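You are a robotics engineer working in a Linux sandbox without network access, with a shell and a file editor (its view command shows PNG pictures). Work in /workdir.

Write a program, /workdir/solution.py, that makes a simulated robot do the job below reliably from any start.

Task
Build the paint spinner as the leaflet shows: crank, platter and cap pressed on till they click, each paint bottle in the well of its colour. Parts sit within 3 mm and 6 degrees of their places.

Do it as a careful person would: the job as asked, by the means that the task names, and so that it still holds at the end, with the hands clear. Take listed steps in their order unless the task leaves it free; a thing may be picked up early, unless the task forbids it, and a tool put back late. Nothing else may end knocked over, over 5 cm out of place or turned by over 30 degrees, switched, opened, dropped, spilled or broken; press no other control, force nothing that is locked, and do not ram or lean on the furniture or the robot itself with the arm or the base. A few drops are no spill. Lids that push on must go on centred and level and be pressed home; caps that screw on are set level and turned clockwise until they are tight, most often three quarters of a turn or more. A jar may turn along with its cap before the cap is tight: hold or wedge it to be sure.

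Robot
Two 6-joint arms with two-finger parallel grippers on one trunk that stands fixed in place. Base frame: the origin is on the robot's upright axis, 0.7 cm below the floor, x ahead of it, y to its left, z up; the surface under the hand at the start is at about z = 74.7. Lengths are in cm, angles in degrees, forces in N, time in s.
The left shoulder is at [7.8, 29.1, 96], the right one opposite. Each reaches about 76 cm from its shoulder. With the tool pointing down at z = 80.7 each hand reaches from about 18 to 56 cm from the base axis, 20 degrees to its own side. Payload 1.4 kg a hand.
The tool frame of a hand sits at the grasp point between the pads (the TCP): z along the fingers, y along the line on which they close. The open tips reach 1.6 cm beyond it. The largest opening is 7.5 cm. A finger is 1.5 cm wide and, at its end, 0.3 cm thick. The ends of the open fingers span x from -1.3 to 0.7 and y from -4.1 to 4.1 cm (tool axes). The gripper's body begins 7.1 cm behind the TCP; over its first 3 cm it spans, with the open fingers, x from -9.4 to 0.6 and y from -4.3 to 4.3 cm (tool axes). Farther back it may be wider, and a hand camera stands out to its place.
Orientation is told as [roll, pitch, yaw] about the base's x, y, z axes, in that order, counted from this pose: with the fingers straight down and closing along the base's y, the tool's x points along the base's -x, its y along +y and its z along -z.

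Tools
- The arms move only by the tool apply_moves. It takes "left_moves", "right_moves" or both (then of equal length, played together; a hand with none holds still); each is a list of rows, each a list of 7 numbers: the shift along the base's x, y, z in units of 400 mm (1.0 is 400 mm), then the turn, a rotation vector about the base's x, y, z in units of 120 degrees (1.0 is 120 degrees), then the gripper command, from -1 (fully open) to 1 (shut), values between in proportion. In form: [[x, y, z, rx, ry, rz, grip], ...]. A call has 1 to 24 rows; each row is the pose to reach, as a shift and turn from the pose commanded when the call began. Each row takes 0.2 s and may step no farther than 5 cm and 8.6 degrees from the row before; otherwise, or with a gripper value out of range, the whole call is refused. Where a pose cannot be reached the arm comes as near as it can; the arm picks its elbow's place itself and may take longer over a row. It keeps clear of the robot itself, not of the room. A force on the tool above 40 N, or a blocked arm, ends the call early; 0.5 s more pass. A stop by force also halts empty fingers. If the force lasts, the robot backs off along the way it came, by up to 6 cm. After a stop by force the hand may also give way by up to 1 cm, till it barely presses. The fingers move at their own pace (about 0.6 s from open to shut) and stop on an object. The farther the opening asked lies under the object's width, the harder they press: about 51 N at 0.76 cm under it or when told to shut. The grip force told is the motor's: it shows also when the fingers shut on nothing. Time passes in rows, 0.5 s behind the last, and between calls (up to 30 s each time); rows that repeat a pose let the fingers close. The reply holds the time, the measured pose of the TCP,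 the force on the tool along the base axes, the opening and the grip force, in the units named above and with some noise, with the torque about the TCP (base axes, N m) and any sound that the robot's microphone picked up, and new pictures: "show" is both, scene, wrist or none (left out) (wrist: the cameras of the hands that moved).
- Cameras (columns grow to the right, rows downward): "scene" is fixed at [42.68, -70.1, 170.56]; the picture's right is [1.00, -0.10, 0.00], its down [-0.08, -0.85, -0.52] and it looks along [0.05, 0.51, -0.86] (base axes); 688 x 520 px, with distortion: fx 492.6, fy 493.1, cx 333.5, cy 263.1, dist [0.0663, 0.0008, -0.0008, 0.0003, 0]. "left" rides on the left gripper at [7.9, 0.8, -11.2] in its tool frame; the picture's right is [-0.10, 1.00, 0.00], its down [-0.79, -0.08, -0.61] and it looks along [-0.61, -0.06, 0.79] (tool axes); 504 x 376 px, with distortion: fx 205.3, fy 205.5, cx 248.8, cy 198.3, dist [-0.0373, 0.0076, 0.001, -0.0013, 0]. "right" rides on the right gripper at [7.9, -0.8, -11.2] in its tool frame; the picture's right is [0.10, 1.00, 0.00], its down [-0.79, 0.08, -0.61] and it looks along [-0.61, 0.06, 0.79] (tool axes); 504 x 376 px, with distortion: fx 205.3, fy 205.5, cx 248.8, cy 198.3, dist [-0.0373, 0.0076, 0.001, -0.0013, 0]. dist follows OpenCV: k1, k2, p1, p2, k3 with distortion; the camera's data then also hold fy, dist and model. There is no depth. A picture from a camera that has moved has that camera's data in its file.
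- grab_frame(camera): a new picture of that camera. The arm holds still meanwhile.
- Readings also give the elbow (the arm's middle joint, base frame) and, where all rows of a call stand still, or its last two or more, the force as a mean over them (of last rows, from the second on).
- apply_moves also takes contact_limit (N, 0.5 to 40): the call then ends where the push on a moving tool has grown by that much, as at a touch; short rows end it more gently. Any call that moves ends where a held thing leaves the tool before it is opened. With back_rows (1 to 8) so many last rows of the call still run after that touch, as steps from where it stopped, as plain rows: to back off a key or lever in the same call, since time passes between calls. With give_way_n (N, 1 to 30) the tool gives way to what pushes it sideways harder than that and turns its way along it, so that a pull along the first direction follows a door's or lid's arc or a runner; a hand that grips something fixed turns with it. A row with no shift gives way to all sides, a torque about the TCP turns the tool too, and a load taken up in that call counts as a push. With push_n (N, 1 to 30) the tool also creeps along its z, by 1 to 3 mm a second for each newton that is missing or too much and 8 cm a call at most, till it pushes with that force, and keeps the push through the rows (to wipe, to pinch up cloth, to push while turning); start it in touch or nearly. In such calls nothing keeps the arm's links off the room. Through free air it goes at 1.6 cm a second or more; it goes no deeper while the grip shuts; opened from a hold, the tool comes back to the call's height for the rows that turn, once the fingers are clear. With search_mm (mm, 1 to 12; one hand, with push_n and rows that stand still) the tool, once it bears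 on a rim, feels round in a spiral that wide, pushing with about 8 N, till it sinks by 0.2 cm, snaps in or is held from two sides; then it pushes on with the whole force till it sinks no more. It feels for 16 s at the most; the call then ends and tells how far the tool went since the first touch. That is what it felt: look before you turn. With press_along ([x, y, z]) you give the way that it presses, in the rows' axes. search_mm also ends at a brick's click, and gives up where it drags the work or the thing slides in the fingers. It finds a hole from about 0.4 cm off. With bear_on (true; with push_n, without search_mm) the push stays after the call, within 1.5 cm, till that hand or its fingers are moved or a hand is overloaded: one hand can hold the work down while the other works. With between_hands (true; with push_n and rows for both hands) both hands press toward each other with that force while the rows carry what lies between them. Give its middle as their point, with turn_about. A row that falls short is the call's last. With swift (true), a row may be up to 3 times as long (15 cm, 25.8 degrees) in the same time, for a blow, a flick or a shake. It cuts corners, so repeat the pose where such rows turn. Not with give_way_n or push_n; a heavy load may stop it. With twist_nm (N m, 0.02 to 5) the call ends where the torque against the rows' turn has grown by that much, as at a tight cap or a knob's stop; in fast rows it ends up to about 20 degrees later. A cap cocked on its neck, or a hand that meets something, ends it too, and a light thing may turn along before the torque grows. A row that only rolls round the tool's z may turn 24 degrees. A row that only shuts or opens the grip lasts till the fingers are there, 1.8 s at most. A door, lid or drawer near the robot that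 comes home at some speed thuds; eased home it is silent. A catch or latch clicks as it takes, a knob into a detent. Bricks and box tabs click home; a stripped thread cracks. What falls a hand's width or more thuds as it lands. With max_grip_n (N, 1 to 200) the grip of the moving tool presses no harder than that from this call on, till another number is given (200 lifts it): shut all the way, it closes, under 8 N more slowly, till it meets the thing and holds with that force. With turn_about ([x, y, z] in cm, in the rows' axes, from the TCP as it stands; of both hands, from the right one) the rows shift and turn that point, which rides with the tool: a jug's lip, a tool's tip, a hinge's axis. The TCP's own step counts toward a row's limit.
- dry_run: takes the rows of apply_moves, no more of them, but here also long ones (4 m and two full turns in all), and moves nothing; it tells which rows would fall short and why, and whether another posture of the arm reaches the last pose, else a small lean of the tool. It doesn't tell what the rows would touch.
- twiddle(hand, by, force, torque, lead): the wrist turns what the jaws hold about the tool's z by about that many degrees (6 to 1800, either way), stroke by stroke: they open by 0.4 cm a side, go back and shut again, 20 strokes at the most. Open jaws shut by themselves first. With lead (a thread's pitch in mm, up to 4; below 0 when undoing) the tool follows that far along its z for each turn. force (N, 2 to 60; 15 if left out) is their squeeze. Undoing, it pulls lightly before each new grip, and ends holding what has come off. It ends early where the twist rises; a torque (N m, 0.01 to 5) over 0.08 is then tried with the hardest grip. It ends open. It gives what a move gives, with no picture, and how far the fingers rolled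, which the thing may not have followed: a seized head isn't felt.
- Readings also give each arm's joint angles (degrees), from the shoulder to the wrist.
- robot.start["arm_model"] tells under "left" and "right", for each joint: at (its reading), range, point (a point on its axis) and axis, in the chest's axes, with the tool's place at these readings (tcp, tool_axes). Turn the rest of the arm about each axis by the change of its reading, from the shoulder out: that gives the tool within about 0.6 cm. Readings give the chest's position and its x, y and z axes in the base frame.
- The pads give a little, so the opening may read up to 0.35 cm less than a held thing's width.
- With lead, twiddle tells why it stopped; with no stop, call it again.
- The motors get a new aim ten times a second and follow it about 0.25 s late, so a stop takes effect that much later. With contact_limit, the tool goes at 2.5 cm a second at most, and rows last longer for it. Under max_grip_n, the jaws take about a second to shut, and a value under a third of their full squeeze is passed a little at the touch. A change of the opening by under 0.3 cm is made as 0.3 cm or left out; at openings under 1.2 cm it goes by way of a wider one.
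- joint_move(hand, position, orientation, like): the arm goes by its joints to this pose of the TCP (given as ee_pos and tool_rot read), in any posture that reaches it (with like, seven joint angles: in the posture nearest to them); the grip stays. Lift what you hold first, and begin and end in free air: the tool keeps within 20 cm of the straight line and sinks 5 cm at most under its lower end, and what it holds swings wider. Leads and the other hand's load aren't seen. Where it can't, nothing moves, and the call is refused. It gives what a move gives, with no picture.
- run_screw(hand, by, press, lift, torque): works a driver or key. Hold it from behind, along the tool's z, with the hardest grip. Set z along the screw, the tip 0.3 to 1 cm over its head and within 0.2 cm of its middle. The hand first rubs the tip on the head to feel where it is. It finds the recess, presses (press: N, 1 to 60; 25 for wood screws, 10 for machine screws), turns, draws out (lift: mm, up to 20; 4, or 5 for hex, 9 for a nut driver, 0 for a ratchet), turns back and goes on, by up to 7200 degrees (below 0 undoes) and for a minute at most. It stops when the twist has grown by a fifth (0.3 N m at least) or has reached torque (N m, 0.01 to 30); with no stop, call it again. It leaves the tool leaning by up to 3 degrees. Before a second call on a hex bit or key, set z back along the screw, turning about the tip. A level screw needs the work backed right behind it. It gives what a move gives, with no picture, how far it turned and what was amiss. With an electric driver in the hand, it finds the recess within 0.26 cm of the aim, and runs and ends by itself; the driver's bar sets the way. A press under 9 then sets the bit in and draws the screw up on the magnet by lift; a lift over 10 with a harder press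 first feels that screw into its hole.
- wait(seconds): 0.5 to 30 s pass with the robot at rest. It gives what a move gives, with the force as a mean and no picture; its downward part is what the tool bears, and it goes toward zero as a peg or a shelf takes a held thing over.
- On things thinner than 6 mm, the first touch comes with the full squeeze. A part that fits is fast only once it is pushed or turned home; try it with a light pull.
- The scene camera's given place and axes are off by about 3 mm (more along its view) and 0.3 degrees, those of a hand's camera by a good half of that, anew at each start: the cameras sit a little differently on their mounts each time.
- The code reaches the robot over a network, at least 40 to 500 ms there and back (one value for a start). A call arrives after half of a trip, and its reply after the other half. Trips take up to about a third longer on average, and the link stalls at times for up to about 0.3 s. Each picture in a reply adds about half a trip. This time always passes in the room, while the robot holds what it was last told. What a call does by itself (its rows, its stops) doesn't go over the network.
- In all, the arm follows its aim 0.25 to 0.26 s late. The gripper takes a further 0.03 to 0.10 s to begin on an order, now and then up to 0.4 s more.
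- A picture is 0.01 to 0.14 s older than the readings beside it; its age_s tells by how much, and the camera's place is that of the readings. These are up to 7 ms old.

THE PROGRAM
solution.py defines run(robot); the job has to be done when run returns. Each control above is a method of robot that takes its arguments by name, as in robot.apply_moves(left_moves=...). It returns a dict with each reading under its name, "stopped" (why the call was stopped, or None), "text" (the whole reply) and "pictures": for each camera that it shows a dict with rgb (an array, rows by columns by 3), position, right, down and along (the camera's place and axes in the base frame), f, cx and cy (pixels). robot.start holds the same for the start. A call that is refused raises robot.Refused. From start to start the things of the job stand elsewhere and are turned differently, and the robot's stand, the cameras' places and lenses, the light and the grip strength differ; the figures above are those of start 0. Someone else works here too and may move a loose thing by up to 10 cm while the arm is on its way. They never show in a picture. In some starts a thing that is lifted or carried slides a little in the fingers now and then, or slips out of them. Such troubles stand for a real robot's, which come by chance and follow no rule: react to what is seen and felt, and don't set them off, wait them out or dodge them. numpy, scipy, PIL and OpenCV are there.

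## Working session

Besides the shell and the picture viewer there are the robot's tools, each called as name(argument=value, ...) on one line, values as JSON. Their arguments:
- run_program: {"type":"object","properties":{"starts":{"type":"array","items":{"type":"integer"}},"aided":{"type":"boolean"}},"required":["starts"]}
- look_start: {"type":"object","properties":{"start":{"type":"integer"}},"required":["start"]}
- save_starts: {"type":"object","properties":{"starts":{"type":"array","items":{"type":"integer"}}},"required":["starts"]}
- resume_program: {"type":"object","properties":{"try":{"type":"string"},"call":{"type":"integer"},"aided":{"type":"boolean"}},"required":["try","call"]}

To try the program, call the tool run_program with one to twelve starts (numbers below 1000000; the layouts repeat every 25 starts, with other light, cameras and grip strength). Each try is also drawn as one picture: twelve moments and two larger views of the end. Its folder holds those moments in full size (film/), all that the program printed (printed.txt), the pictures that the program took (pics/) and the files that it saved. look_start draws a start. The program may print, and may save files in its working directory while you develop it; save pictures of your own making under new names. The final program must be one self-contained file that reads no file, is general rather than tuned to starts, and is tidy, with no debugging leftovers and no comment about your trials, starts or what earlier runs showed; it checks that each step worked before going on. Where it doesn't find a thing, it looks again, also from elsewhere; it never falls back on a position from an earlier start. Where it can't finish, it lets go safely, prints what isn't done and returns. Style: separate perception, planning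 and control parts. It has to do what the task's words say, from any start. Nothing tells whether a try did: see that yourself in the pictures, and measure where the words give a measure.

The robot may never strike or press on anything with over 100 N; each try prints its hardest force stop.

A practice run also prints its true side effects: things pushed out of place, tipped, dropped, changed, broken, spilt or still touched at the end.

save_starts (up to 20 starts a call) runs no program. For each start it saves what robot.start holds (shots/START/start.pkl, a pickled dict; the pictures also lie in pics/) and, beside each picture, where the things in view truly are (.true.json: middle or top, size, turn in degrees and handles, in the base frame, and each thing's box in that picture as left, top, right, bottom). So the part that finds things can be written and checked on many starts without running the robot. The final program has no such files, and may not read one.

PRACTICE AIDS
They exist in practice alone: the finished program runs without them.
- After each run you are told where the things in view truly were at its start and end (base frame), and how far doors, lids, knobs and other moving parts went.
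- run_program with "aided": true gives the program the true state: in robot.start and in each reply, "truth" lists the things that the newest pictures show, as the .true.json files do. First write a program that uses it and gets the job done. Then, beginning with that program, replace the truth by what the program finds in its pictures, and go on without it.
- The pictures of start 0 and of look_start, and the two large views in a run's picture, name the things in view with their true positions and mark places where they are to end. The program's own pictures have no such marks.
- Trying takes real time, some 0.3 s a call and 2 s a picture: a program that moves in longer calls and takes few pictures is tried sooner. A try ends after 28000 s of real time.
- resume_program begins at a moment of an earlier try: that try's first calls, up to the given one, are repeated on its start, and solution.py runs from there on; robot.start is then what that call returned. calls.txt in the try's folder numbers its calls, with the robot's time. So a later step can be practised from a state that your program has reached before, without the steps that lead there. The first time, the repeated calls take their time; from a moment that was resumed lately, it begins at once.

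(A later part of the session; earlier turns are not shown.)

```bash
cd /workdir && ls && wc -l src/* && cat mk.sh && cat src/h_control.py
```

```text
dev
exp
mk.sh
pics
runs
shots
solution.py
src
start0
view
   188 src/a_geom.py
    24 src/b0_colour.py
   150 src/b_shape.py
   154 src/c_model.py
   250 src/d_vision.py
   258 src/e_find.py
   103 src/f_plan.py
   308 src/g_grasp.py
   182 src/h_control.py
   212 src/i_task.py
   326 src/j_build.py
    54 src/z_dev.py
  2209 total
#!/bin/bash
# ./mk.sh -> dev build ; ./mk.sh final -> clean build
cd /workdir
if [ "$1" = final ]; then cat src/[a-y]*.py | grep -v '#DEV' | sed 's/#FINAL //' > solution.py; else cat src/[a-z]*.py $1 > solution.py; fi
python3 -m py_compile solution.py && rm -rf __pycache__


# =====================================================================
# Control: one arm, in true (calibrated) poses
# =====================================================================

class Trouble(Exception):
    """A step did not work."""


class Link:
    """The robot, its latest readings, and how many parts it has heard click home and not pop out again."""

    def __init__(self, robot):
        self.robot, self.readings = robot, dict(robot.start)
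        self.tints = {camera: [] for camera in (*HANDS, "scene")}
        self.clicks = 0

    def _call(self, control, **arguments):
        try:
            reply = control(**arguments)
        except self.robot.Refused as refusal:
            raise Trouble(f"a call was refused: {refusal}") from refusal
        DEV.reply(arguments.get('camera', arguments), reply)  #DEV
        heard = str(reply.get("heard"))
        self.clicks += heard.count("snap") + heard.count("click") - heard.count("pop")
        return reply

    def move(self, **arguments):
        reply = self._call(self.robot.apply_moves, **arguments)
        self.readings.update(reply)
        return reply

    def picture(self, camera):
        return Picture(self._call(self.robot.grab_frame, camera=camera)["pictures"][camera], self.tints[camera])


class Arm:
    def __init__(self, link, hand):
        self.link, self.hand = link, hand
        first = link.picture(hand)
        self.model = ArmModel(hand, inv(self.reading) @ first.told)
        self.command, self.opening = self.reading, FULL_OPENING
        self.parked = False

    def read(self, name):
        return self.link.readings[f"{self.hand}_{name}"]

    @property
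    def reading(self):
        turn = Rotation.from_euler("xyz", self.read("tool_rot"), degrees=True).as_matrix()
        return pose(turn @ DOWN, self.read("ee_pos"))

    @property
    def joints(self):
        return solve_joints(self.hand, self.reading)[0]

    @property
    def tool(self):
        return self.model.tool_at(self.joints)

    @property
    def gap(self):
        return self.read("finger_gap")

    @property
    def springy(self):
        """A hand that slants gives way at the wrist as soon as it presses down."""
        return slant(self.tool) > 33

    def picture(self):
        picture, tool = self.link.picture(self.hand), self.tool
        picture.camera = tool @ self.model.mount
        picture.hand = [(fingers_shape(self.gap), tool), (PALM, tool)]
        return picture

    def _play(self, aims, **options):
        """Sends commanded poses as rows; tells whether they all ran without a stop."""
        grip = float(np.clip(1 - 2 * self.opening / FULL_OPENING, -1, 1))
        for first in range(0, len(aims), 24):
            chunk = aims[first:first + 24]
            steps = [difference(self.command, aim) for aim in chunk]
            rows = [[*map(float, shift / 40), *map(float, turn / 120), grip] for shift, turn in steps]
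            stopped = self.link.move(**{f"{self.hand}_moves": rows}, **options)["stopped"]
            if stopped or "push_n" in options:
                last = min([self.command] + chunk, key=lambda aim: stride(aim, self.reading, 1.0))
                self.command = pose(last[:3, :3], self.reading[:3, 3])
                return not stopped
            self.command = chunk[-1]
        return True

    def follow(self, path, pace=4.0, **options):
        """Goes through joint postures at a pace in cm a row, gently at both ends."""
        aims = [self.command] + [arm_points(self.hand, q)[2] for q in path]
        marks = np.cumsum([0] + [stride(a, b, pace) + 1e-9 for a, b in zip(aims, aims[1:])])
        steps = np.ones(math.ceil(marks[-1]))
        steps = np.concatenate([[0.3, 0.65], steps[1:], [0.65, 0.3]]) if len(steps) > 1 else steps
        stations = np.interp(np.cumsum(steps) / steps.sum() * marks[-1], marks, np.arange(len(aims)))
        index = np.minimum(stations.astype(int), len(aims) - 2)
        return self._play([blend(aims[k], aims[k + 1], at - k) for k, at in zip(index, stations)], **options)

    def glide(self, goal, pace=1.5, **options):
        """Goes to a tool pose on a straight line."""
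        start = self.tool
        count = math.ceil(stride(start, goal, 1.5) + 1e-6)
        path = [nearest_joints(self.model, blend(start, goal, (k + 1) / count)) for k in range(count)]
        return self.follow(path, pace, **options)

    def trim(self):
        """In free air: takes the lag of the joints into the estimate of the commanded pose."""
        self.command = blend(self.command, self.reading, 1.0 if stride(self.command, self.reading, 0.5) > 1 else 0.5)

    def settle(self, goal, tolerance, tries=3):
        """Goes to a tool pose in free air, and corrects what the soft joints leave over; gives the distance left."""
        goal = self.model.tool_at(nearest_joints(self.model, goal))
        for _ in range(tries):
            shift, turn = difference(self.tool, goal)
            if norm(shift) < tolerance and norm(turn) < 0.5 + 3 * tolerance:
                break
            self.glide(goal)
            self.trim()
        return norm(difference(self.tool, goal)[0])

    def feel_way(self, goal):
        """Goes to a tool pose unless something is in the way; friction alone can stop it for a moment."""
        stalls = 0
        while stalls < 2:
            left = stride(self.tool, goal, 0.3)
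            if self.glide(goal, contact_limit=10 + 4 * stalls):
                return True
            stalls += stride(self.tool, goal, 0.3) > left - 1
        return stride(self.tool, goal, 0.4) < 1

    def press(self, force, rows, **options):
        self._play([self.command] * rows, **downward(force), **options)

    def sink(self, depth, force=3):
        """Goes down till the tool bears lightly on something or the wrist gives, or by about a depth."""
        start, most_rows = self.tool, 4
        floor, before = start[2, 3] - depth, math.inf
        while floor < self.tool[2, 3] < before - 0.12 and angle_between(start[:3, 2], self.tool[:3, 2]) < 2.5:
            before = self.tool[2, 3]
            self.press(force, int(np.clip((before - floor) / 0.25, 4, most_rows)))
            most_rows = 6 if self.springy else 20

    def push(self, force, rows=2, **options):
        """Presses straight down, then eases off."""
        self.press(force, rows, **options)
        for _ in range(4):
            if self.read("ft_force")[2] < 5:
                break
            self.press(1, 6)

    def wipe(self, strokes):
        """Slides the fingertips to and fro where they bear, then lifts and opens them."""
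        start, springy = self.tool, self.springy
        for stroke in strokes:
            if angle_between(start[:3, 2], self.tool[:3, 2]) > 6:
                break
            goal = pose(start[:3, :3], self.tool[:3, 3] + stroke)
            if springy:
                self.glide(shifted(goal, -EZ * 0.3), 0.3)
            else:
                self.glide(goal, 0.12, **downward(2))
            DEV.note('wipe', stroke, *difference(start, self.tool))  #DEV
        self.settle(pose(start[:3, :3], self.tool[:3, 3] + EZ * 3.5), 0.6)
        self.set_opening(FULL_OPENING)

    def set_opening(self, opening, **options):
        if self.opening != min(opening, FULL_OPENING):
            self.opening = min(opening, FULL_OPENING)
            self._play([self.command] * 3, **options)


def downward(force):
    return {"push_n": force, "press_along": [0, 0, -1]}


def stride(a, b, pace):
    """How many rows lie between two poses at a pace in cm a row."""
    shift, turn = difference(a, b)
    return max(norm(shift) / pace, norm(turn) / min(7.5, 3 + 3 * pace))
```

```bash
cd /workdir && cat src/j_build.py
```

```text
# =====================================================================
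# Control: taking, carrying and putting down
# =====================================================================

class Handler(Bench):
    def __init__(self, robot):
        super().__init__(robot)
        self.tried = []

    def touch(self, name, point, tilts=(0,), shifts=(0,)):
        """Sets the shut fingertips lightly on a point of a thing, with room for the shifts; gives the arm."""
        tools = touch_poses(point, tilts)
        choice = best_touch(self.scene, self.models, name, tools, shifts)
        if choice is None:
            raise Trouble(f"the {name} is out of reach")
        arm, tool, before = self.arms[choice[0]], tools[choice[1]], self.scene.place(name)
        DEV.note('touch', name, arm.hand, slant(tool), arm.model.joints_for(tool))  #DEV
        arm.set_opening(FULL_OPENING)
        self.travel(arm, shifted(tool, EZ * 3.5))
        picture = arm.picture()
        seen = self.sight_base(picture) if name in self.scene.mounted else self.spot(name, picture)
        shift = apply(self.scene.place(name) @ inv(before), point) - point if name in self.scene.mounted else \
            self.scene.place(name)[:3, 3] - before[:3, 3]
        if not seen or norm(shift) > 2:
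            raise Trouble(f"the {name} is not where it was")
        arm.settle(shifted(tool, shift + EZ * 3), 0.5)
        arm.set_opening(0, max_grip_n=200)
        if not arm.feel_way(shifted(tool, shift + EZ * 0.8)):
            arm.settle(shifted(arm.tool, EZ * 3.5), 0.6)
            raise Trouble(f"something is in the way over the {name}")
        arm.settle(shifted(tool, shift + EZ * 0.6), 0.15, 4)
        arm.sink(1.3, 2)
        return arm

    def draw_in(self, name):
        """Slides a thing on which no grip is to be had toward the nearer shoulder."""
        place = self.scene.place(name)
        outward = self.arms_near(place[:3, 3])[0].model.outward(place[:3, 3])
        way = -unit(outward) if norm(outward) > 38 else unit(outward)
        point = drag_point(self.scene, name, way)
        if point is None:
            raise Trouble(f"no grip on the {name} is in reach")
        self.touch(name, point, (-60, -55, -50, -40, 0, 40, 50, 55, 60)).wipe([way * 3.5] * 2)

    def approach(self, name):
        """Brings an open hand over the part, and plans the carry from a close look."""
        planner, arm, fresh = TransferPlanner(self.scene, self.models, name, self.area, self.tried), None, False
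        for attempt in range(9):
            plan = planner.plan(arm and arm.tool)
            if plan is None:
                if fresh:
                    self.draw_in(name)
                target = self.scene.place(name)[:3, 3]
                picture = self.look_at(self.arms_near(target)[0], target, 22, (30, -30, 0)[attempt % 3])
                self.scene.find(name, [picture])
                arm, fresh = None, self.spot(name, picture)
                continue
            DEV.note('plan', name, plan.model.hand, plan.cost, 'slant', angle_between(plan.take[:3, 2], -EZ), plan.model.joints_for(plan.take)[0].round(), plan.grip.point, plan.grip.opening, None if plan.rest is None else plan.rest[:3, 3])  #DEV
            arm, hover = self.arms[self.models.index(plan.model)], JOBS[name].hover(plan.take, HOVER)
            if fresh and stride(arm.tool, arm.model.tool_at(nearest_joints(arm.model, hover)), 1.0) < 2:
                return arm, plan
            arm.set_opening(FULL_OPENING)
            self.travel(arm, hover)
            fresh = self.spot(name, arm.picture())
        raise Trouble(f"no steady grip on the {name} is to be had")

    def take(self, name):
        arm, plan = self.approach(name)
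        job = JOBS[name]
        self.tried.append(plan)
        arm.set_opening(plan.grip.opening)
        arm.settle(job.hover(plan.take, 4.5), 0.3)
        way_in = [job.hover(plan.take, 0.0 if job.standoff else 1.8), plan.take]
        for goal in way_in:
            if not (arm.feel_way(goal) and arm.settle(goal, 0.15) < 0.6):
                self.withdraw(arm, job)
                raise Trouble(f"the hand did not get to the {name}")
        arm.set_opening(0, max_grip_n=job.squeeze)
        if not -0.6 < arm.gap - plan.grip.width < 0.4:
            arm.set_opening(max(plan.grip.opening, arm.gap + 0.6))
            self.withdraw(arm, job)
            raise Trouble(f"the fingers did not close on the {name}")
        self.load = Load(arm, name, self.scene.loose[name] if KINDS[name].period else plan.source)
        self.scene.handled.add(name)
        arm.settle(shifted(arm.tool, EZ * 3), 0.5)
        self.sight_load(arm.picture())
        return plan

    def withdraw(self, arm, job):
        start = arm.tool
        if job.standoff:
            arm.glide(job.hover(start, 0.0))
        arm.settle(job.hover(start, 5.0), 0.6)

    def release(self):
        load, self.load = self.load, None
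        self.scene.loose[load.name] = load.place
        load.arm.set_opening(load.arm.gap + load.job.room)
        self.withdraw(load.arm, load.job)

    def put_down(self, rests):
        """Leaves the held part at the best of some rests, or else where it was taken."""
        load = self.load
        poses = np.array([each for rest in rests for each in variants(load.name, rest)] or [load.source])
        choice = best_pose(self.scene, load.arm.model, load.name, poses, load.held, load.gap, 3.0)
        rest = load.source if choice is None else poses[choice]
        self.travel(load.arm, load.tool_for(shifted(rest, EZ * 2.0)))
        load.arm.settle(load.tool_for(shifted(rest, EZ * 1.2)), 0.2)
        load.arm.sink(1.9, 2)
        self.release()

    def empty_hand(self):
        """After trouble: puts down what a hand still holds."""
        load = self.load
        if load and not load.lost:
            try:
                self.put_down([] if load.name == BRIDGE else rests_for(self.scene, load.name, self.area))
            except Trouble:
                if not load.lost:
                    load.arm.sink(25)
        if self.load:
            self.release()


# =====================================================================
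# Control: the job, step by step
# =====================================================================

class Builder(Handler):
    def __init__(self, robot):
        super().__init__(robot)
        self.done, self.strokes = set(), 0

    @property
    def all_clicked(self):
        return self.link.clicks >= sum(JOBS[name].snaps for name in self.scene.mounted)

    def miss(self, seat):
        """Where the held part is, from its seat, in the axes of the base."""
        return (inv(self.scene.place(BASE)) @ self.load.place)[:3, 3] - seat[:3, 3]

    def over(self, seat, offset):
        return self.load.tool_for(self.scene.place(BASE) @ shifted(seat, offset))

    def sight(self, seat):
        """Fits the held part and the base in one picture."""
        picture = self.load.arm.picture()
        if self.miss(seat)[2] > self.load.job.seen_from:
            self.sight_load(picture)
        if not self.sight_base(picture):
            raise Trouble("the base is not where it was")

    def present(self):
        """Carries the held part over its seat, following the base if it has been moved; gives the seat."""
        load, scene, job = self.load, self.scene, self.load.job
        for _ in range(4):
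            seats = seat_poses(scene, load.name)
            choice = best_pose(scene, load.arm.model, load.name, scene.place(BASE) @ seats, load.held, load.gap, job.entry + 0.5)
            if choice is None:
                raise Trouble(f"the seat of the {load.name} is out of reach")
            self.travel(load.arm, self.over(seats[choice], EZ * max(job.entry + 2.0, job.seen_from + 0.7)))
            picture = load.arm.picture()
            self.sight_load(picture)
            if self.sight_base(picture):
                return seats[choice]
            self.seek_base(load.arm, picture)
        raise Trouble("the base is not where it was")

    def lower(self, seat):
        """Lowers the held part onto its seat; where it catches, feels for the hole or lifts and aims anew."""
        load, arm, job = self.load, self.load.arm, self.load.job
        height, aim = job.entry + 0.4, np.zeros(3)
        for attempt in range(10):
            arm.settle(self.over(seat, EZ * max(height + 0.2, job.seen_from + 0.5)), 0.25)
            self.sight(seat)
            arm.settle(self.over(seat, aim + EZ * height), 0.12, 4)
            DEV.note('hover', self.miss(seat), arm.model.joints_for(self.over(seat, aim + EZ * height))[1])  #DEV
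            if norm((self.miss(seat) - aim)[:2]) > 0.6 and (attempt or height < job.entry):
                raise Trouble(f"the seat of the {load.name} is out of reach")
            arm.sink(height + 0.5 - job.standoff / 4, min(job.bears, 3))
            self.sight(seat)
            DEV.note('seen', self.miss(seat), DEV.rel(load.name))  #DEV
            if self.miss(seat)[2] > job.drop and job.feels and not arm.springy:
                arm.push(8, search_mm=4)
                self.sight(seat)
                DEV.note('seen', self.miss(seat), DEV.rel(load.name))  #DEV
            miss = self.miss(seat)
            if miss[2] < job.drop or attempt and load.name in GEARS and 1.3 < miss[2] < job.entry - 1.2:
                return
            height, aim = min(miss[2], job.entry) + 0.4, np.clip((aim - miss) * (0.6, 0.6, 0), -0.2, 0.2)
            aim += spun(137 * attempt)[:3, 0] * min(0.05 * attempt, 0.2)
            if load.name in GEARS[1:] and miss[2] < 1.3:
                seat = seat @ spun(KINDS[load.name].period * 0.17 * (attempt + 1) * (-1) ** attempt)
        raise Trouble(f"the {load.name} does not go onto its seat")

    def insert(self):
        load, scene, clicks = self.load, self.scene, self.link.clicks
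        self.lower(self.present())
        if load.job.snaps and load.job.bears >= 30 and self.link.clicks == clicks and not load.arm.springy:
            load.arm.push(30, 12)
        self.release()
        on_base = inv(scene.place(BASE)) @ scene.loose.pop(load.name)
        scene.mounted[load.name] = load.job.seat @ spun(heading(on_base[:3, 0]))

    def verify(self, name):
        """Looks whether a part is on its seat; if not, it counts as loose again."""
        arm = min(self.arms_near(self.scene.place(name)[:3, 3]), key=lambda each: each.parked)
        if not self.sight_mounted(arm, name, 2 if JOBS[name].snaps and not self.all_clicked else 1):
            self.scene.loose[name] = self.scene.place(name)
            del self.scene.mounted[name]
            raise Trouble(f"the {name} is not on its seat")

    def press_home(self, name):
        """Presses on a part with the fingertips till it clicks."""
        top = {CRANK: 1.97, PLATTER: 3.6, CAP: 2.7}[name]
        arm = self.touch(name, apply(self.scene.place(BASE) @ JOBS[name].seat, EZ * (top + 0.15)))
        arm.push(30, 14)
        arm.settle(shifted(arm.tool, EZ * 4), 0.6)
        arm.set_opening(FULL_OPENING)
        if not self.all_clicked:
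            if name == CAP:
                self.stroke_card()
            raise Trouble(f"the {name} does not click")
        self.verify(name)

    def aim_crank(self):
        """Pushes the crank round till it points as the leaflet shows; a push that falls short makes the next longer."""
        beyond = 3.0
        for _ in range(8):
            before = heading(self.scene.mounted[CRANK][:3, 0])
            sweep = abs(before) > 3.5 and crank_sweep(self.scene, self.models, beyond)
            if not sweep:
                return
            arm, path = self.arms[sweep[0]], sweep[1]
            if stride(arm.tool, shifted(path[0], EZ * 3.5), 4.0) > 1.5:
                arm.set_opening(FULL_OPENING)
                self.travel(arm, shifted(path[0], EZ * 3.5))
                self.verify(CRANK)
                continue
            arm.set_opening(0, max_grip_n=200)
            arm.settle(shifted(path[0], EZ * 2.5), 0.3)
            if arm.feel_way(path[0]):
                arm.follow([nearest_joints(arm.model, tool) for tool in path], 0.4, contact_limit=18)
                DEV.note('swept', beyond, len(path), *difference(path[0], path[-1]), *difference(path[-1], arm.tool), arm.read('ft_force'), slant(arm.tool), arm.model.joints_for(path[-1]))  #DEV
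                self.scene.mounted[CRANK] = pose(None, SEATS[CRANK])
            arm.settle(shifted(arm.tool, EZ * 3.5), 0.6)
            arm.set_opening(FULL_OPENING)
            self.verify(CRANK)
            short = heading(self.scene.mounted[CRANK][:3, 0]) * math.copysign(1, before)
            beyond = min(beyond + short, 30) if short > 0 else 0.0

    def stroke_card(self):
        """Draws the card outward with a fingertip and slides it back, so that it drops over the platter's boss."""
        seat = self.scene.place(BASE) @ JOBS[CARD].seat @ spun(180 + 150 * self.strokes)
        self.strokes += 1
        arm = self.touch(CARD, apply(seat, (3.5, 0, 0.15)), shifts=np.outer((1.1, -1.1), seat[:3, 0]))
        arm.wipe(np.outer((1.7, -3.4, 0.9), seat[:3, 0]))

    def seat_card(self):
        """Strokes the card unless it plainly lies flat, and again while it plainly does not."""
        for most_offset, most_tilt in ((0.12, 0.6), (0.2, 1.25), (0.2, 1.25)):
            place = inv(JOBS[CARD].seat) @ self.scene.mounted[CARD]
            if norm(place[:2, 3]) < most_offset and angle_between(place[:3, 2], EZ) < most_tilt:
                return
            self.stroke_card()
            self.verify(CARD)

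    def finish(self, name):
        """Checks a part that has been set on its seat, and does what it still needs."""
        self.verify(name)
        if JOBS[name].snaps and not self.all_clicked:
            self.press_home(name)
        if name == CRANK:
            self.aim_crank()
        if name == CARD:
            self.seat_card()

    def mount(self, name):
        self.done.discard(name)
        self.tried.clear()
        trouble, unsure = None, name not in self.scene.loose
        for _ in range(9):
            try:
                if name not in self.scene.mounted:
                    if unsure:
                        self.seek(name)
                    plan, unsure = self.take(name), False
                    if plan.rest is not None:
                        self.put_down([plan.rest])
                        continue
                    self.insert()
                self.finish(name)
                self.done.add(name)
                return
            except Trouble as error:
                DEV.note('TROUBLE', error)  #DEV
                trouble, unsure = error, True
                self.empty_hand()
        raise trouble or Trouble(f"no way for the {name} to its seat was found")

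    def build(self):
        """Mounts the parts in the leaflet's order, then goes once more over those that are still in view."""
        if not DEV.resume(self): self.survey()  #DEV
        #FINAL self.survey()
        for name in (*JOBS, CRANK, CAP, *BOTTLES):
            if DEV.checkpoint(self, name): continue  #DEV
            self.mount(name)

    def stand_clear(self):
        self.empty_hand()
        for arm in self.arms:
            self.park(arm)


def run(robot):
    DEV.reply('start', robot.start)  #DEV
    builder = Builder(robot)
    for stage in (builder.build, builder.stand_clear):
        try:
            stage()
        except Trouble as trouble:
            print(f"Stopped: {trouble}.")
    missing = [name for name in JOBS if name not in builder.done]
    print(f"Not done: {', '.join(missing)}." if missing else "The paint spinner is built.")
```

```bash
cd /workdir && cat src/i_task.py && cat src/z_dev.py
```

```text
# =====================================================================
# Control: moving about and looking
# =====================================================================

class Load:
    """A part in a hand: where it was taken, and its pose in the tool frame."""

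    def __init__(self, arm, name, source):
        self.arm, self.name, self.source, self.seen = arm, name, source, False
        self.held, self.gap, self.job = inv(arm.tool) @ source, arm.gap, JOBS[name]

    @property
    def place(self):
        return self.arm.tool @ self.held

    @property
    def lost(self):
        return self.arm.gap < 0.3 * self.gap - 0.02

    def tool_for(self, place):
        return place @ inv(self.held)


# Views of the base for calibrating an arm: place along the base, distance, turn and lean.
CALIBRATION_VIEWS = ((0, 32, 0, 10), (-5, 24, 50, 20), (4, 22, 25, 45), (0, 22, 0, 0), (-4, 22, -25, 40), (5, 24, -50, 15))


class Bench:
    """Both arms and what they know of the table."""

    def __init__(self, robot):
        self.link, self.scene = Link(robot), Scene()
        self.arms = [Arm(self.link, hand) for hand in HANDS]
        self.models = [arm.model for arm in self.arms]
        self.load, self.area = None, None

    def arms_near(self, point):
        return sorted(self.arms, key=lambda arm: norm(arm.model.outward(point)))

    def check_load(self):
        if self.load and self.load.lost:
            raise Trouble(f"the {self.load.name} slipped out of the hand")

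    def travel(self, arm, goal):
        for other in self.arms:
            if other is not arm:
                self.park(other)
        self._go(arm, goal)

    def _go(self, arm, goal):
        arm.parked, points, without = False, hand_points(arm.gap), ()
        if self.load and self.load.arm is arm:
            own = KINDS[self.load.name].shape.points
            points, without = np.concatenate([points, apply(self.load.held, own[::len(own) // 150 + 1])]), (self.load.name,)
        for _ in range(3):
            done = arm.follow(plan_path(self.scene, arm.model, arm.tool, goal, points, *without), 3.0 if without else 4.0)
            arm.trim()
            self.check_load()
            if done:
                return
        raise Trouble(f"the {arm.hand} arm is blocked")

    def park(self, arm):
        if not arm.parked:
            self._go(arm, arm.model.tool_at(PARKED[arm.hand]))
            arm.parked = True

    def tour(self, arm, turn=0.0):
        pictures = []
        for goal in survey_poses(arm.model, self.scene.table, turn):
            self.travel(arm, goal)
            pictures.append(arm.picture())
        return pictures

    def look_at(self, arm, target, distance, turn=0.0, lean=10.0):
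        goal = look_pose(arm.model, target, distance, turn, lean, self.scene.table + CRUISE_HEIGHT + 2.5)
        if goal is not None:
            self.travel(arm, goal)
        return arm.picture()

    def _spot_base(self, arm):
        """Finds the base roughly, with an arm that is not yet calibrated."""
        for target in ((50, 5), (50, -10), (50, 20), (62, 5), (38, 5)):
            if self.scene.find(BASE, [self.look_at(arm, vec(*target, self.scene.table), 40)], tilt=4.0):
                self.scene.loose[BASE] = levelled(self.scene.loose[BASE], self.scene.table)
                return
        if not self.scene.find(BASE, [self.link.picture("scene")]):
            raise Trouble("the base is not in sight")

    def _sight_base(self, arm, tolerance):
        """Fits the arm's errors to views of the base; gives the sightings if they agree."""
        base, sightings, pictures = self.scene.loose[BASE], [], []
        for along, *way in CALIBRATION_VIEWS:
            pictures.append(self.look_at(arm, apply(base, (along, 0, DECK)), *way))
            view = self.scene.view(pictures[-1], BASE)
            fit = fit_thing(view, BASE, base, (1, 1, 1, 4, 4, 4), (30, 20, 12, 7, 4, 3, 2)[bool(sightings):],
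                            pose(None, arm.tool[:3, 3]))
            DEV.fit('calib', view, BASE, fit)  #DEV
            if fit.good(0.55, 120):
                sightings.append((arm.joints, base @ inv(fit.place) @ view.camera, fit.covariance))
                fit_errors(arm.model, sightings)
        fit_mount(arm.model, pictures)
        return sightings if len(sightings) >= 4 and fit_errors(arm.model, sightings).max() < tolerance else None

    def calibrate(self, arm, first):
        for attempt in range(4):
            arm.model.errors[:] = 0
            if first or attempt:
                self._spot_base(arm)
            sightings = self._sight_base(arm, 5 + 4 * attempt)
            if sightings:
                if first or attempt:
                    self.scene.loose[BASE] = settle_frame(arm.model, sightings, self.scene.loose[BASE], first)
                    self.scene.table = self.scene.loose[BASE][2, 3]
                DEV.note('errors', arm.hand, arm.model.errors, DEV.err(BASE, self.scene.loose[BASE]))  #DEV
                return
        raise Trouble(f"the {arm.hand} arm's views of the base do not agree")

    def survey(self):
        pictures = []
        for arm in self.arms:
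            self.calibrate(arm, not pictures)
            pictures += self.tour(arm)
        DEV.dump('survey', (self.scene.table, self.scene.loose, [(p.data, p.camera, p.hand[0][1]) for p in pictures], self.link.tints, DEV.truth))  #DEV
        for name in (*PARTS, *BOARDS):
            if not self.scene.find(name, pictures) and name in PARTS and len(pictures) <= 8:
                pictures += [picture for arm in self.arms[::-1] for picture in self.tour(arm, 18)]
                self.scene.find(name, pictures)
            DEV.compare(name, self.scene.place(name))  #DEV
        self.area = kit_area(self.scene)

    def seek(self, name):
        """Looks for a lost thing: where it last was, then all over the table."""
        last = self.scene.loose.get(name)
        arms = self.arms if last is None else self.arms_near(last[:3, 3])
        for turn in (0, 40, -40) if last is not None else ():
            target = vec(*last[:2, 3], min(last[2, 3], self.scene.table + 5))
            if self.scene.refresh(name, self.look_at(arms[0], target, 30, turn)):
                return
        for turn in (0, 18):
            for arm in arms:
                if self.scene.find(name, self.tour(arm, turn) + [self.link.picture("scene")]):
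                    return
        raise Trouble(f"the {name} is not in sight")

    def spot(self, name, picture):
        """Brings the pose of a thing and its neighbours up to date; tells whether this picture did it."""
        if not self.scene.refresh(name, picture):
            self.seek(name)
            return False
        self.scene.refresh_around(name, picture)
        return True

    def sight_base(self, picture):
        """Fits the base in a close picture; tells whether it is where it was."""
        scene, tool = self.scene, picture.hand[0][1]
        (shape, view), expected = scene.assembly(picture), levelled(scene.loose[BASE], scene.table)
        for reaches in ((9, 5, 3, 2), (18, 12, 7, 4, 2, 2)):
            fit = fit_outline([view], shape, expected, pose(None, tool[:3, 3]), (0.4, 0.4, 0.2, 0.4, 0.4, 1.0), reaches)
            DEV.fit('base', view, BASE, fit)  #DEV
            if fit.good(0.55, 50):
                scene.loose[BASE] = fit.place
                return True
        return False

    def sight_load(self, picture):
        """Fits the held part in a picture; it counts as having slid only where that fits clearly better."""
        self.check_load()
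        load, best = self.load, None
        view, pivot = self.scene.view(picture, load.name), load.arm.tool @ pose(None, EZ * 0.8)
        for slack, reaches in ((0.05, (3, 2)), (0.8, (9, 5, 3, 2)), (3.0, (24, 16, 10, 6, 4, 2, 2)))[not load.seen:]:
            fit = fit_thing(view, load.name, load.place, vec(0.3, 0.15, 0.3, 3, 6, 4) * slack, reaches, pivot)
            DEV.fit(f'held{slack}', view, load.name, fit)  #DEV
            if best is None or fit.good(0.6, 30) and fit.support - best.support > 0.05 + 0.6 * (1 - fit.support):
                best = fit
            if best.support > 0.9:
                break
        if best.support < 0.35 and (not load.seen or best.count >= 30 and load.name != CARD):
            raise Trouble(f"the {load.name} is not seen in the hand")
        if best.good(0.65, 30):
            if stride(load.place, best.place, 0.15) > 1: DEV.note('   held change', *difference(load.held, inv(load.arm.tool) @ best.place))  #DEV
            load.held = inv(load.arm.tool) @ best.place
        self.scene.loose[load.name], load.seen = load.place, True

    def seek_base(self, arm, picture):
        """Finds the base after it has been moved."""
        if not self.scene.find(BASE, [picture]):
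            self.scene.find(BASE, [self.look_at(arm, self.scene.place(BASE)[:3, 3], 38)])

    def sight_mounted(self, arm, name, leeway):
        """Fits a part on the base, from where the hand is or else from other places; tells whether it is on its seat."""
        scene, expected = self.scene, self.scene.mounted[name]
        for turn in (None, 0, 40, -40, 20)[name == CARD:]:
            picture = arm.picture() if turn is None else self.look_at(arm, scene.place(name)[:3, 3], 18, turn, 20)
            if not self.sight_base(picture):
                if turn is not None:
                    self.seek_base(arm, picture)
                continue
            if name == PLATTER:
                return True
            for spin in sorted(range(-180, 180, 15), key=abs) if name == CRANK else [0]:
                place = scene.track(name, picture, scene.place(BASE) @ expected @ spun(spin))
                if place is not None:
                    place = inv(scene.place(BASE)) @ place
                    DEV.note('ON BASE', place[:3, 3] - SEATS[name], angle_between(place[:3, 2], EZ), heading(place[:3, 0]), DEV.rel(name))  #DEV
                    miss, scene.mounted[name] = place[:3, 3] - SEATS[name], place
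                    if norm(miss[:2]) < 0.6 and abs(miss[2]) < 0.5 * leeway and angle_between(place[:3, 2], EZ) < 6 * leeway:
                        return True
                    break
        return False
import pickle, time, os
np.set_printoptions(precision=2, suppress=True, linewidth=200)
class Dev:
    def __init__(s): s.truth={}; s.calls=0; s.t=0; s.n=0; s.f=None; s.t0=time.time(); s.quiet=False
    def note(s,*a):
        if s.quiet: return
        if s.f is None: s.f=open('log.txt','w')
        print(f'[{s.calls} {s.t:.0f}s]',*[f'{x:.2f}' if isinstance(x,(float,np.floating)) else x for x in a],file=s.f,flush=True)
    def reply(s,args,r):
        if args!='start': s.calls+=1
        s.t=r.get('time',s.t)
        if r.get('pictures'):
            for t in r.get('truth',[]): s.truth[t['name']]=t
        if isinstance(args,dict):
            h='left' if 'left_moves' in args else 'right'; o={k:v for k,v in args.items() if not k.endswith('_moves')}
            extra={k:v for k,v in r.items() if not k.startswith(('left_','right_','chest','left joints','right joints')) and k not in('time','text','pictures','truth','stopped','stops so far')}
            if 'push_n' in o or 'max_grip_n' in o or r['stopped'] or extra: s.note('  .',h[0],len(args[h+'_moves']),np.array(args[h+'_moves'][-1][:3])*40,{k:v for k,v in o.items() if k!='press_along'},'F',r[h+'_ft_force'],'gap',r[h+'_finger_gap'],r[h+'_grasp_force'],(r['stopped'] or '').replace('stopped in ','').replace('the force on the tool changed by as much','FORCE')[:90],{k[:150]:str(v)[:200] for k,v in extra.items() if not k.startswith('stopped')} or '')
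    skip=set()
    def checkpoint(s,b,name):
        if name in s.skip: s.skip.discard(name); return True
        s.note('=====',name)
        s.dump(f'cp{s.calls}',(b.scene.table,b.scene.loose,b.scene.mounted,b.area,b.link.tints,[(a.model.errors,a.model.mount,a.command,a.opening,a.parked) for a in b.arms],s.calls,s.n))
        if name==globals().get('STOP'): raise Trouble('dev stop')
    def resume(s,b):
        if 'CP' not in globals(): return False
        import base64
        b.scene.table,b.scene.loose,b.scene.mounted,b.area,b.link.tints,A,s.calls,s.n=pickle.loads(base64.b64decode(CP)); s.calls+=2
        for a,x in zip(b.arms,A): a.model.errors,a.model.mount,a.command,a.opening,a.parked=x
        s.skip=set(b.scene.mounted); b.done=set(s.skip); b.link.clicks=sum(JOBS[n].snaps for n in s.skip)
        return True
    def dump(s,name,x): pickle.dump(x,open(name+'.pkl','wb'))
    def err(s,name,place):
        t=s.truth.get(name)
        if place is None: return 'MISSING'
        tilt=angle_between(place[:3,2],EZ); c=apply(place,KINDS[name].shape.middle)
        if t is None: return f'at {c} tilt {tilt:.1f}'
        return f"err {c-t['centre']} tilt {tilt:.1f}/{t['tilt']} yaw {wrap(heading(place[:3,0])-t['yaw'],KINDS[name].period or 1e-3):.1f}"
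    def compare(s,name,place): s.note('cmp',name,s.err(name,place))
    def rel(s,name):
        if name not in s.truth or BASE not in s.truth: return ''
        b=s.truth[BASE]; t=s.truth[name]; B=pose(rot(EZ*b['yaw']),[*b['centre'][:2],b['foot_top_z'][0]])
        return f"T {apply(inv(B@JOBS[name].seat),[*t['centre'][:2],t['foot_top_z'][0]])} tilt {t['tilt']} yaw {wrap(t['yaw']-b['yaw']):.0f}"
    def fit(s,tag,view,name,fit):
        if s.quiet: return
        s.n+=1; s.note(f'fit#{s.n}',tag,name,fit.support,fit.count,s.err(name,fit.place))
        P=view.picture; k=2; im=cv2.resize(P.rgb[:,:,::-1].astype(np.uint8),None,fx=k,fy=k,interpolation=cv2.INTER_CUBIC)
        pts,n,c=view.outline(KINDS[name].shape,fit.place); px=P.project(apply(view.into@fit.place,pts))
        if len(pts):
            off,cl=view.find_edges(px,n,c,3)
            for q,o,w in zip(px,off,cl):
                cv2.circle(im,tuple(int(v*16) for v in ((q+.5)*k-.5)),16,(0,255,0) if w>.3 and abs(o)<1 else (255,0,255) if w>.3 else (255,255,0),-1,cv2.LINE_AA,4)
        im=np.ascontiguousarray(im[::-1,::-1]); cv2.putText(im,f'{s.n} {tag} {name} {fit.support:.2f}',(5,745),0,1,(0,0,255),2)
        cv2.imwrite(f'fit{s.n:03d}.jpg',im)
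DEV=Dev()
```

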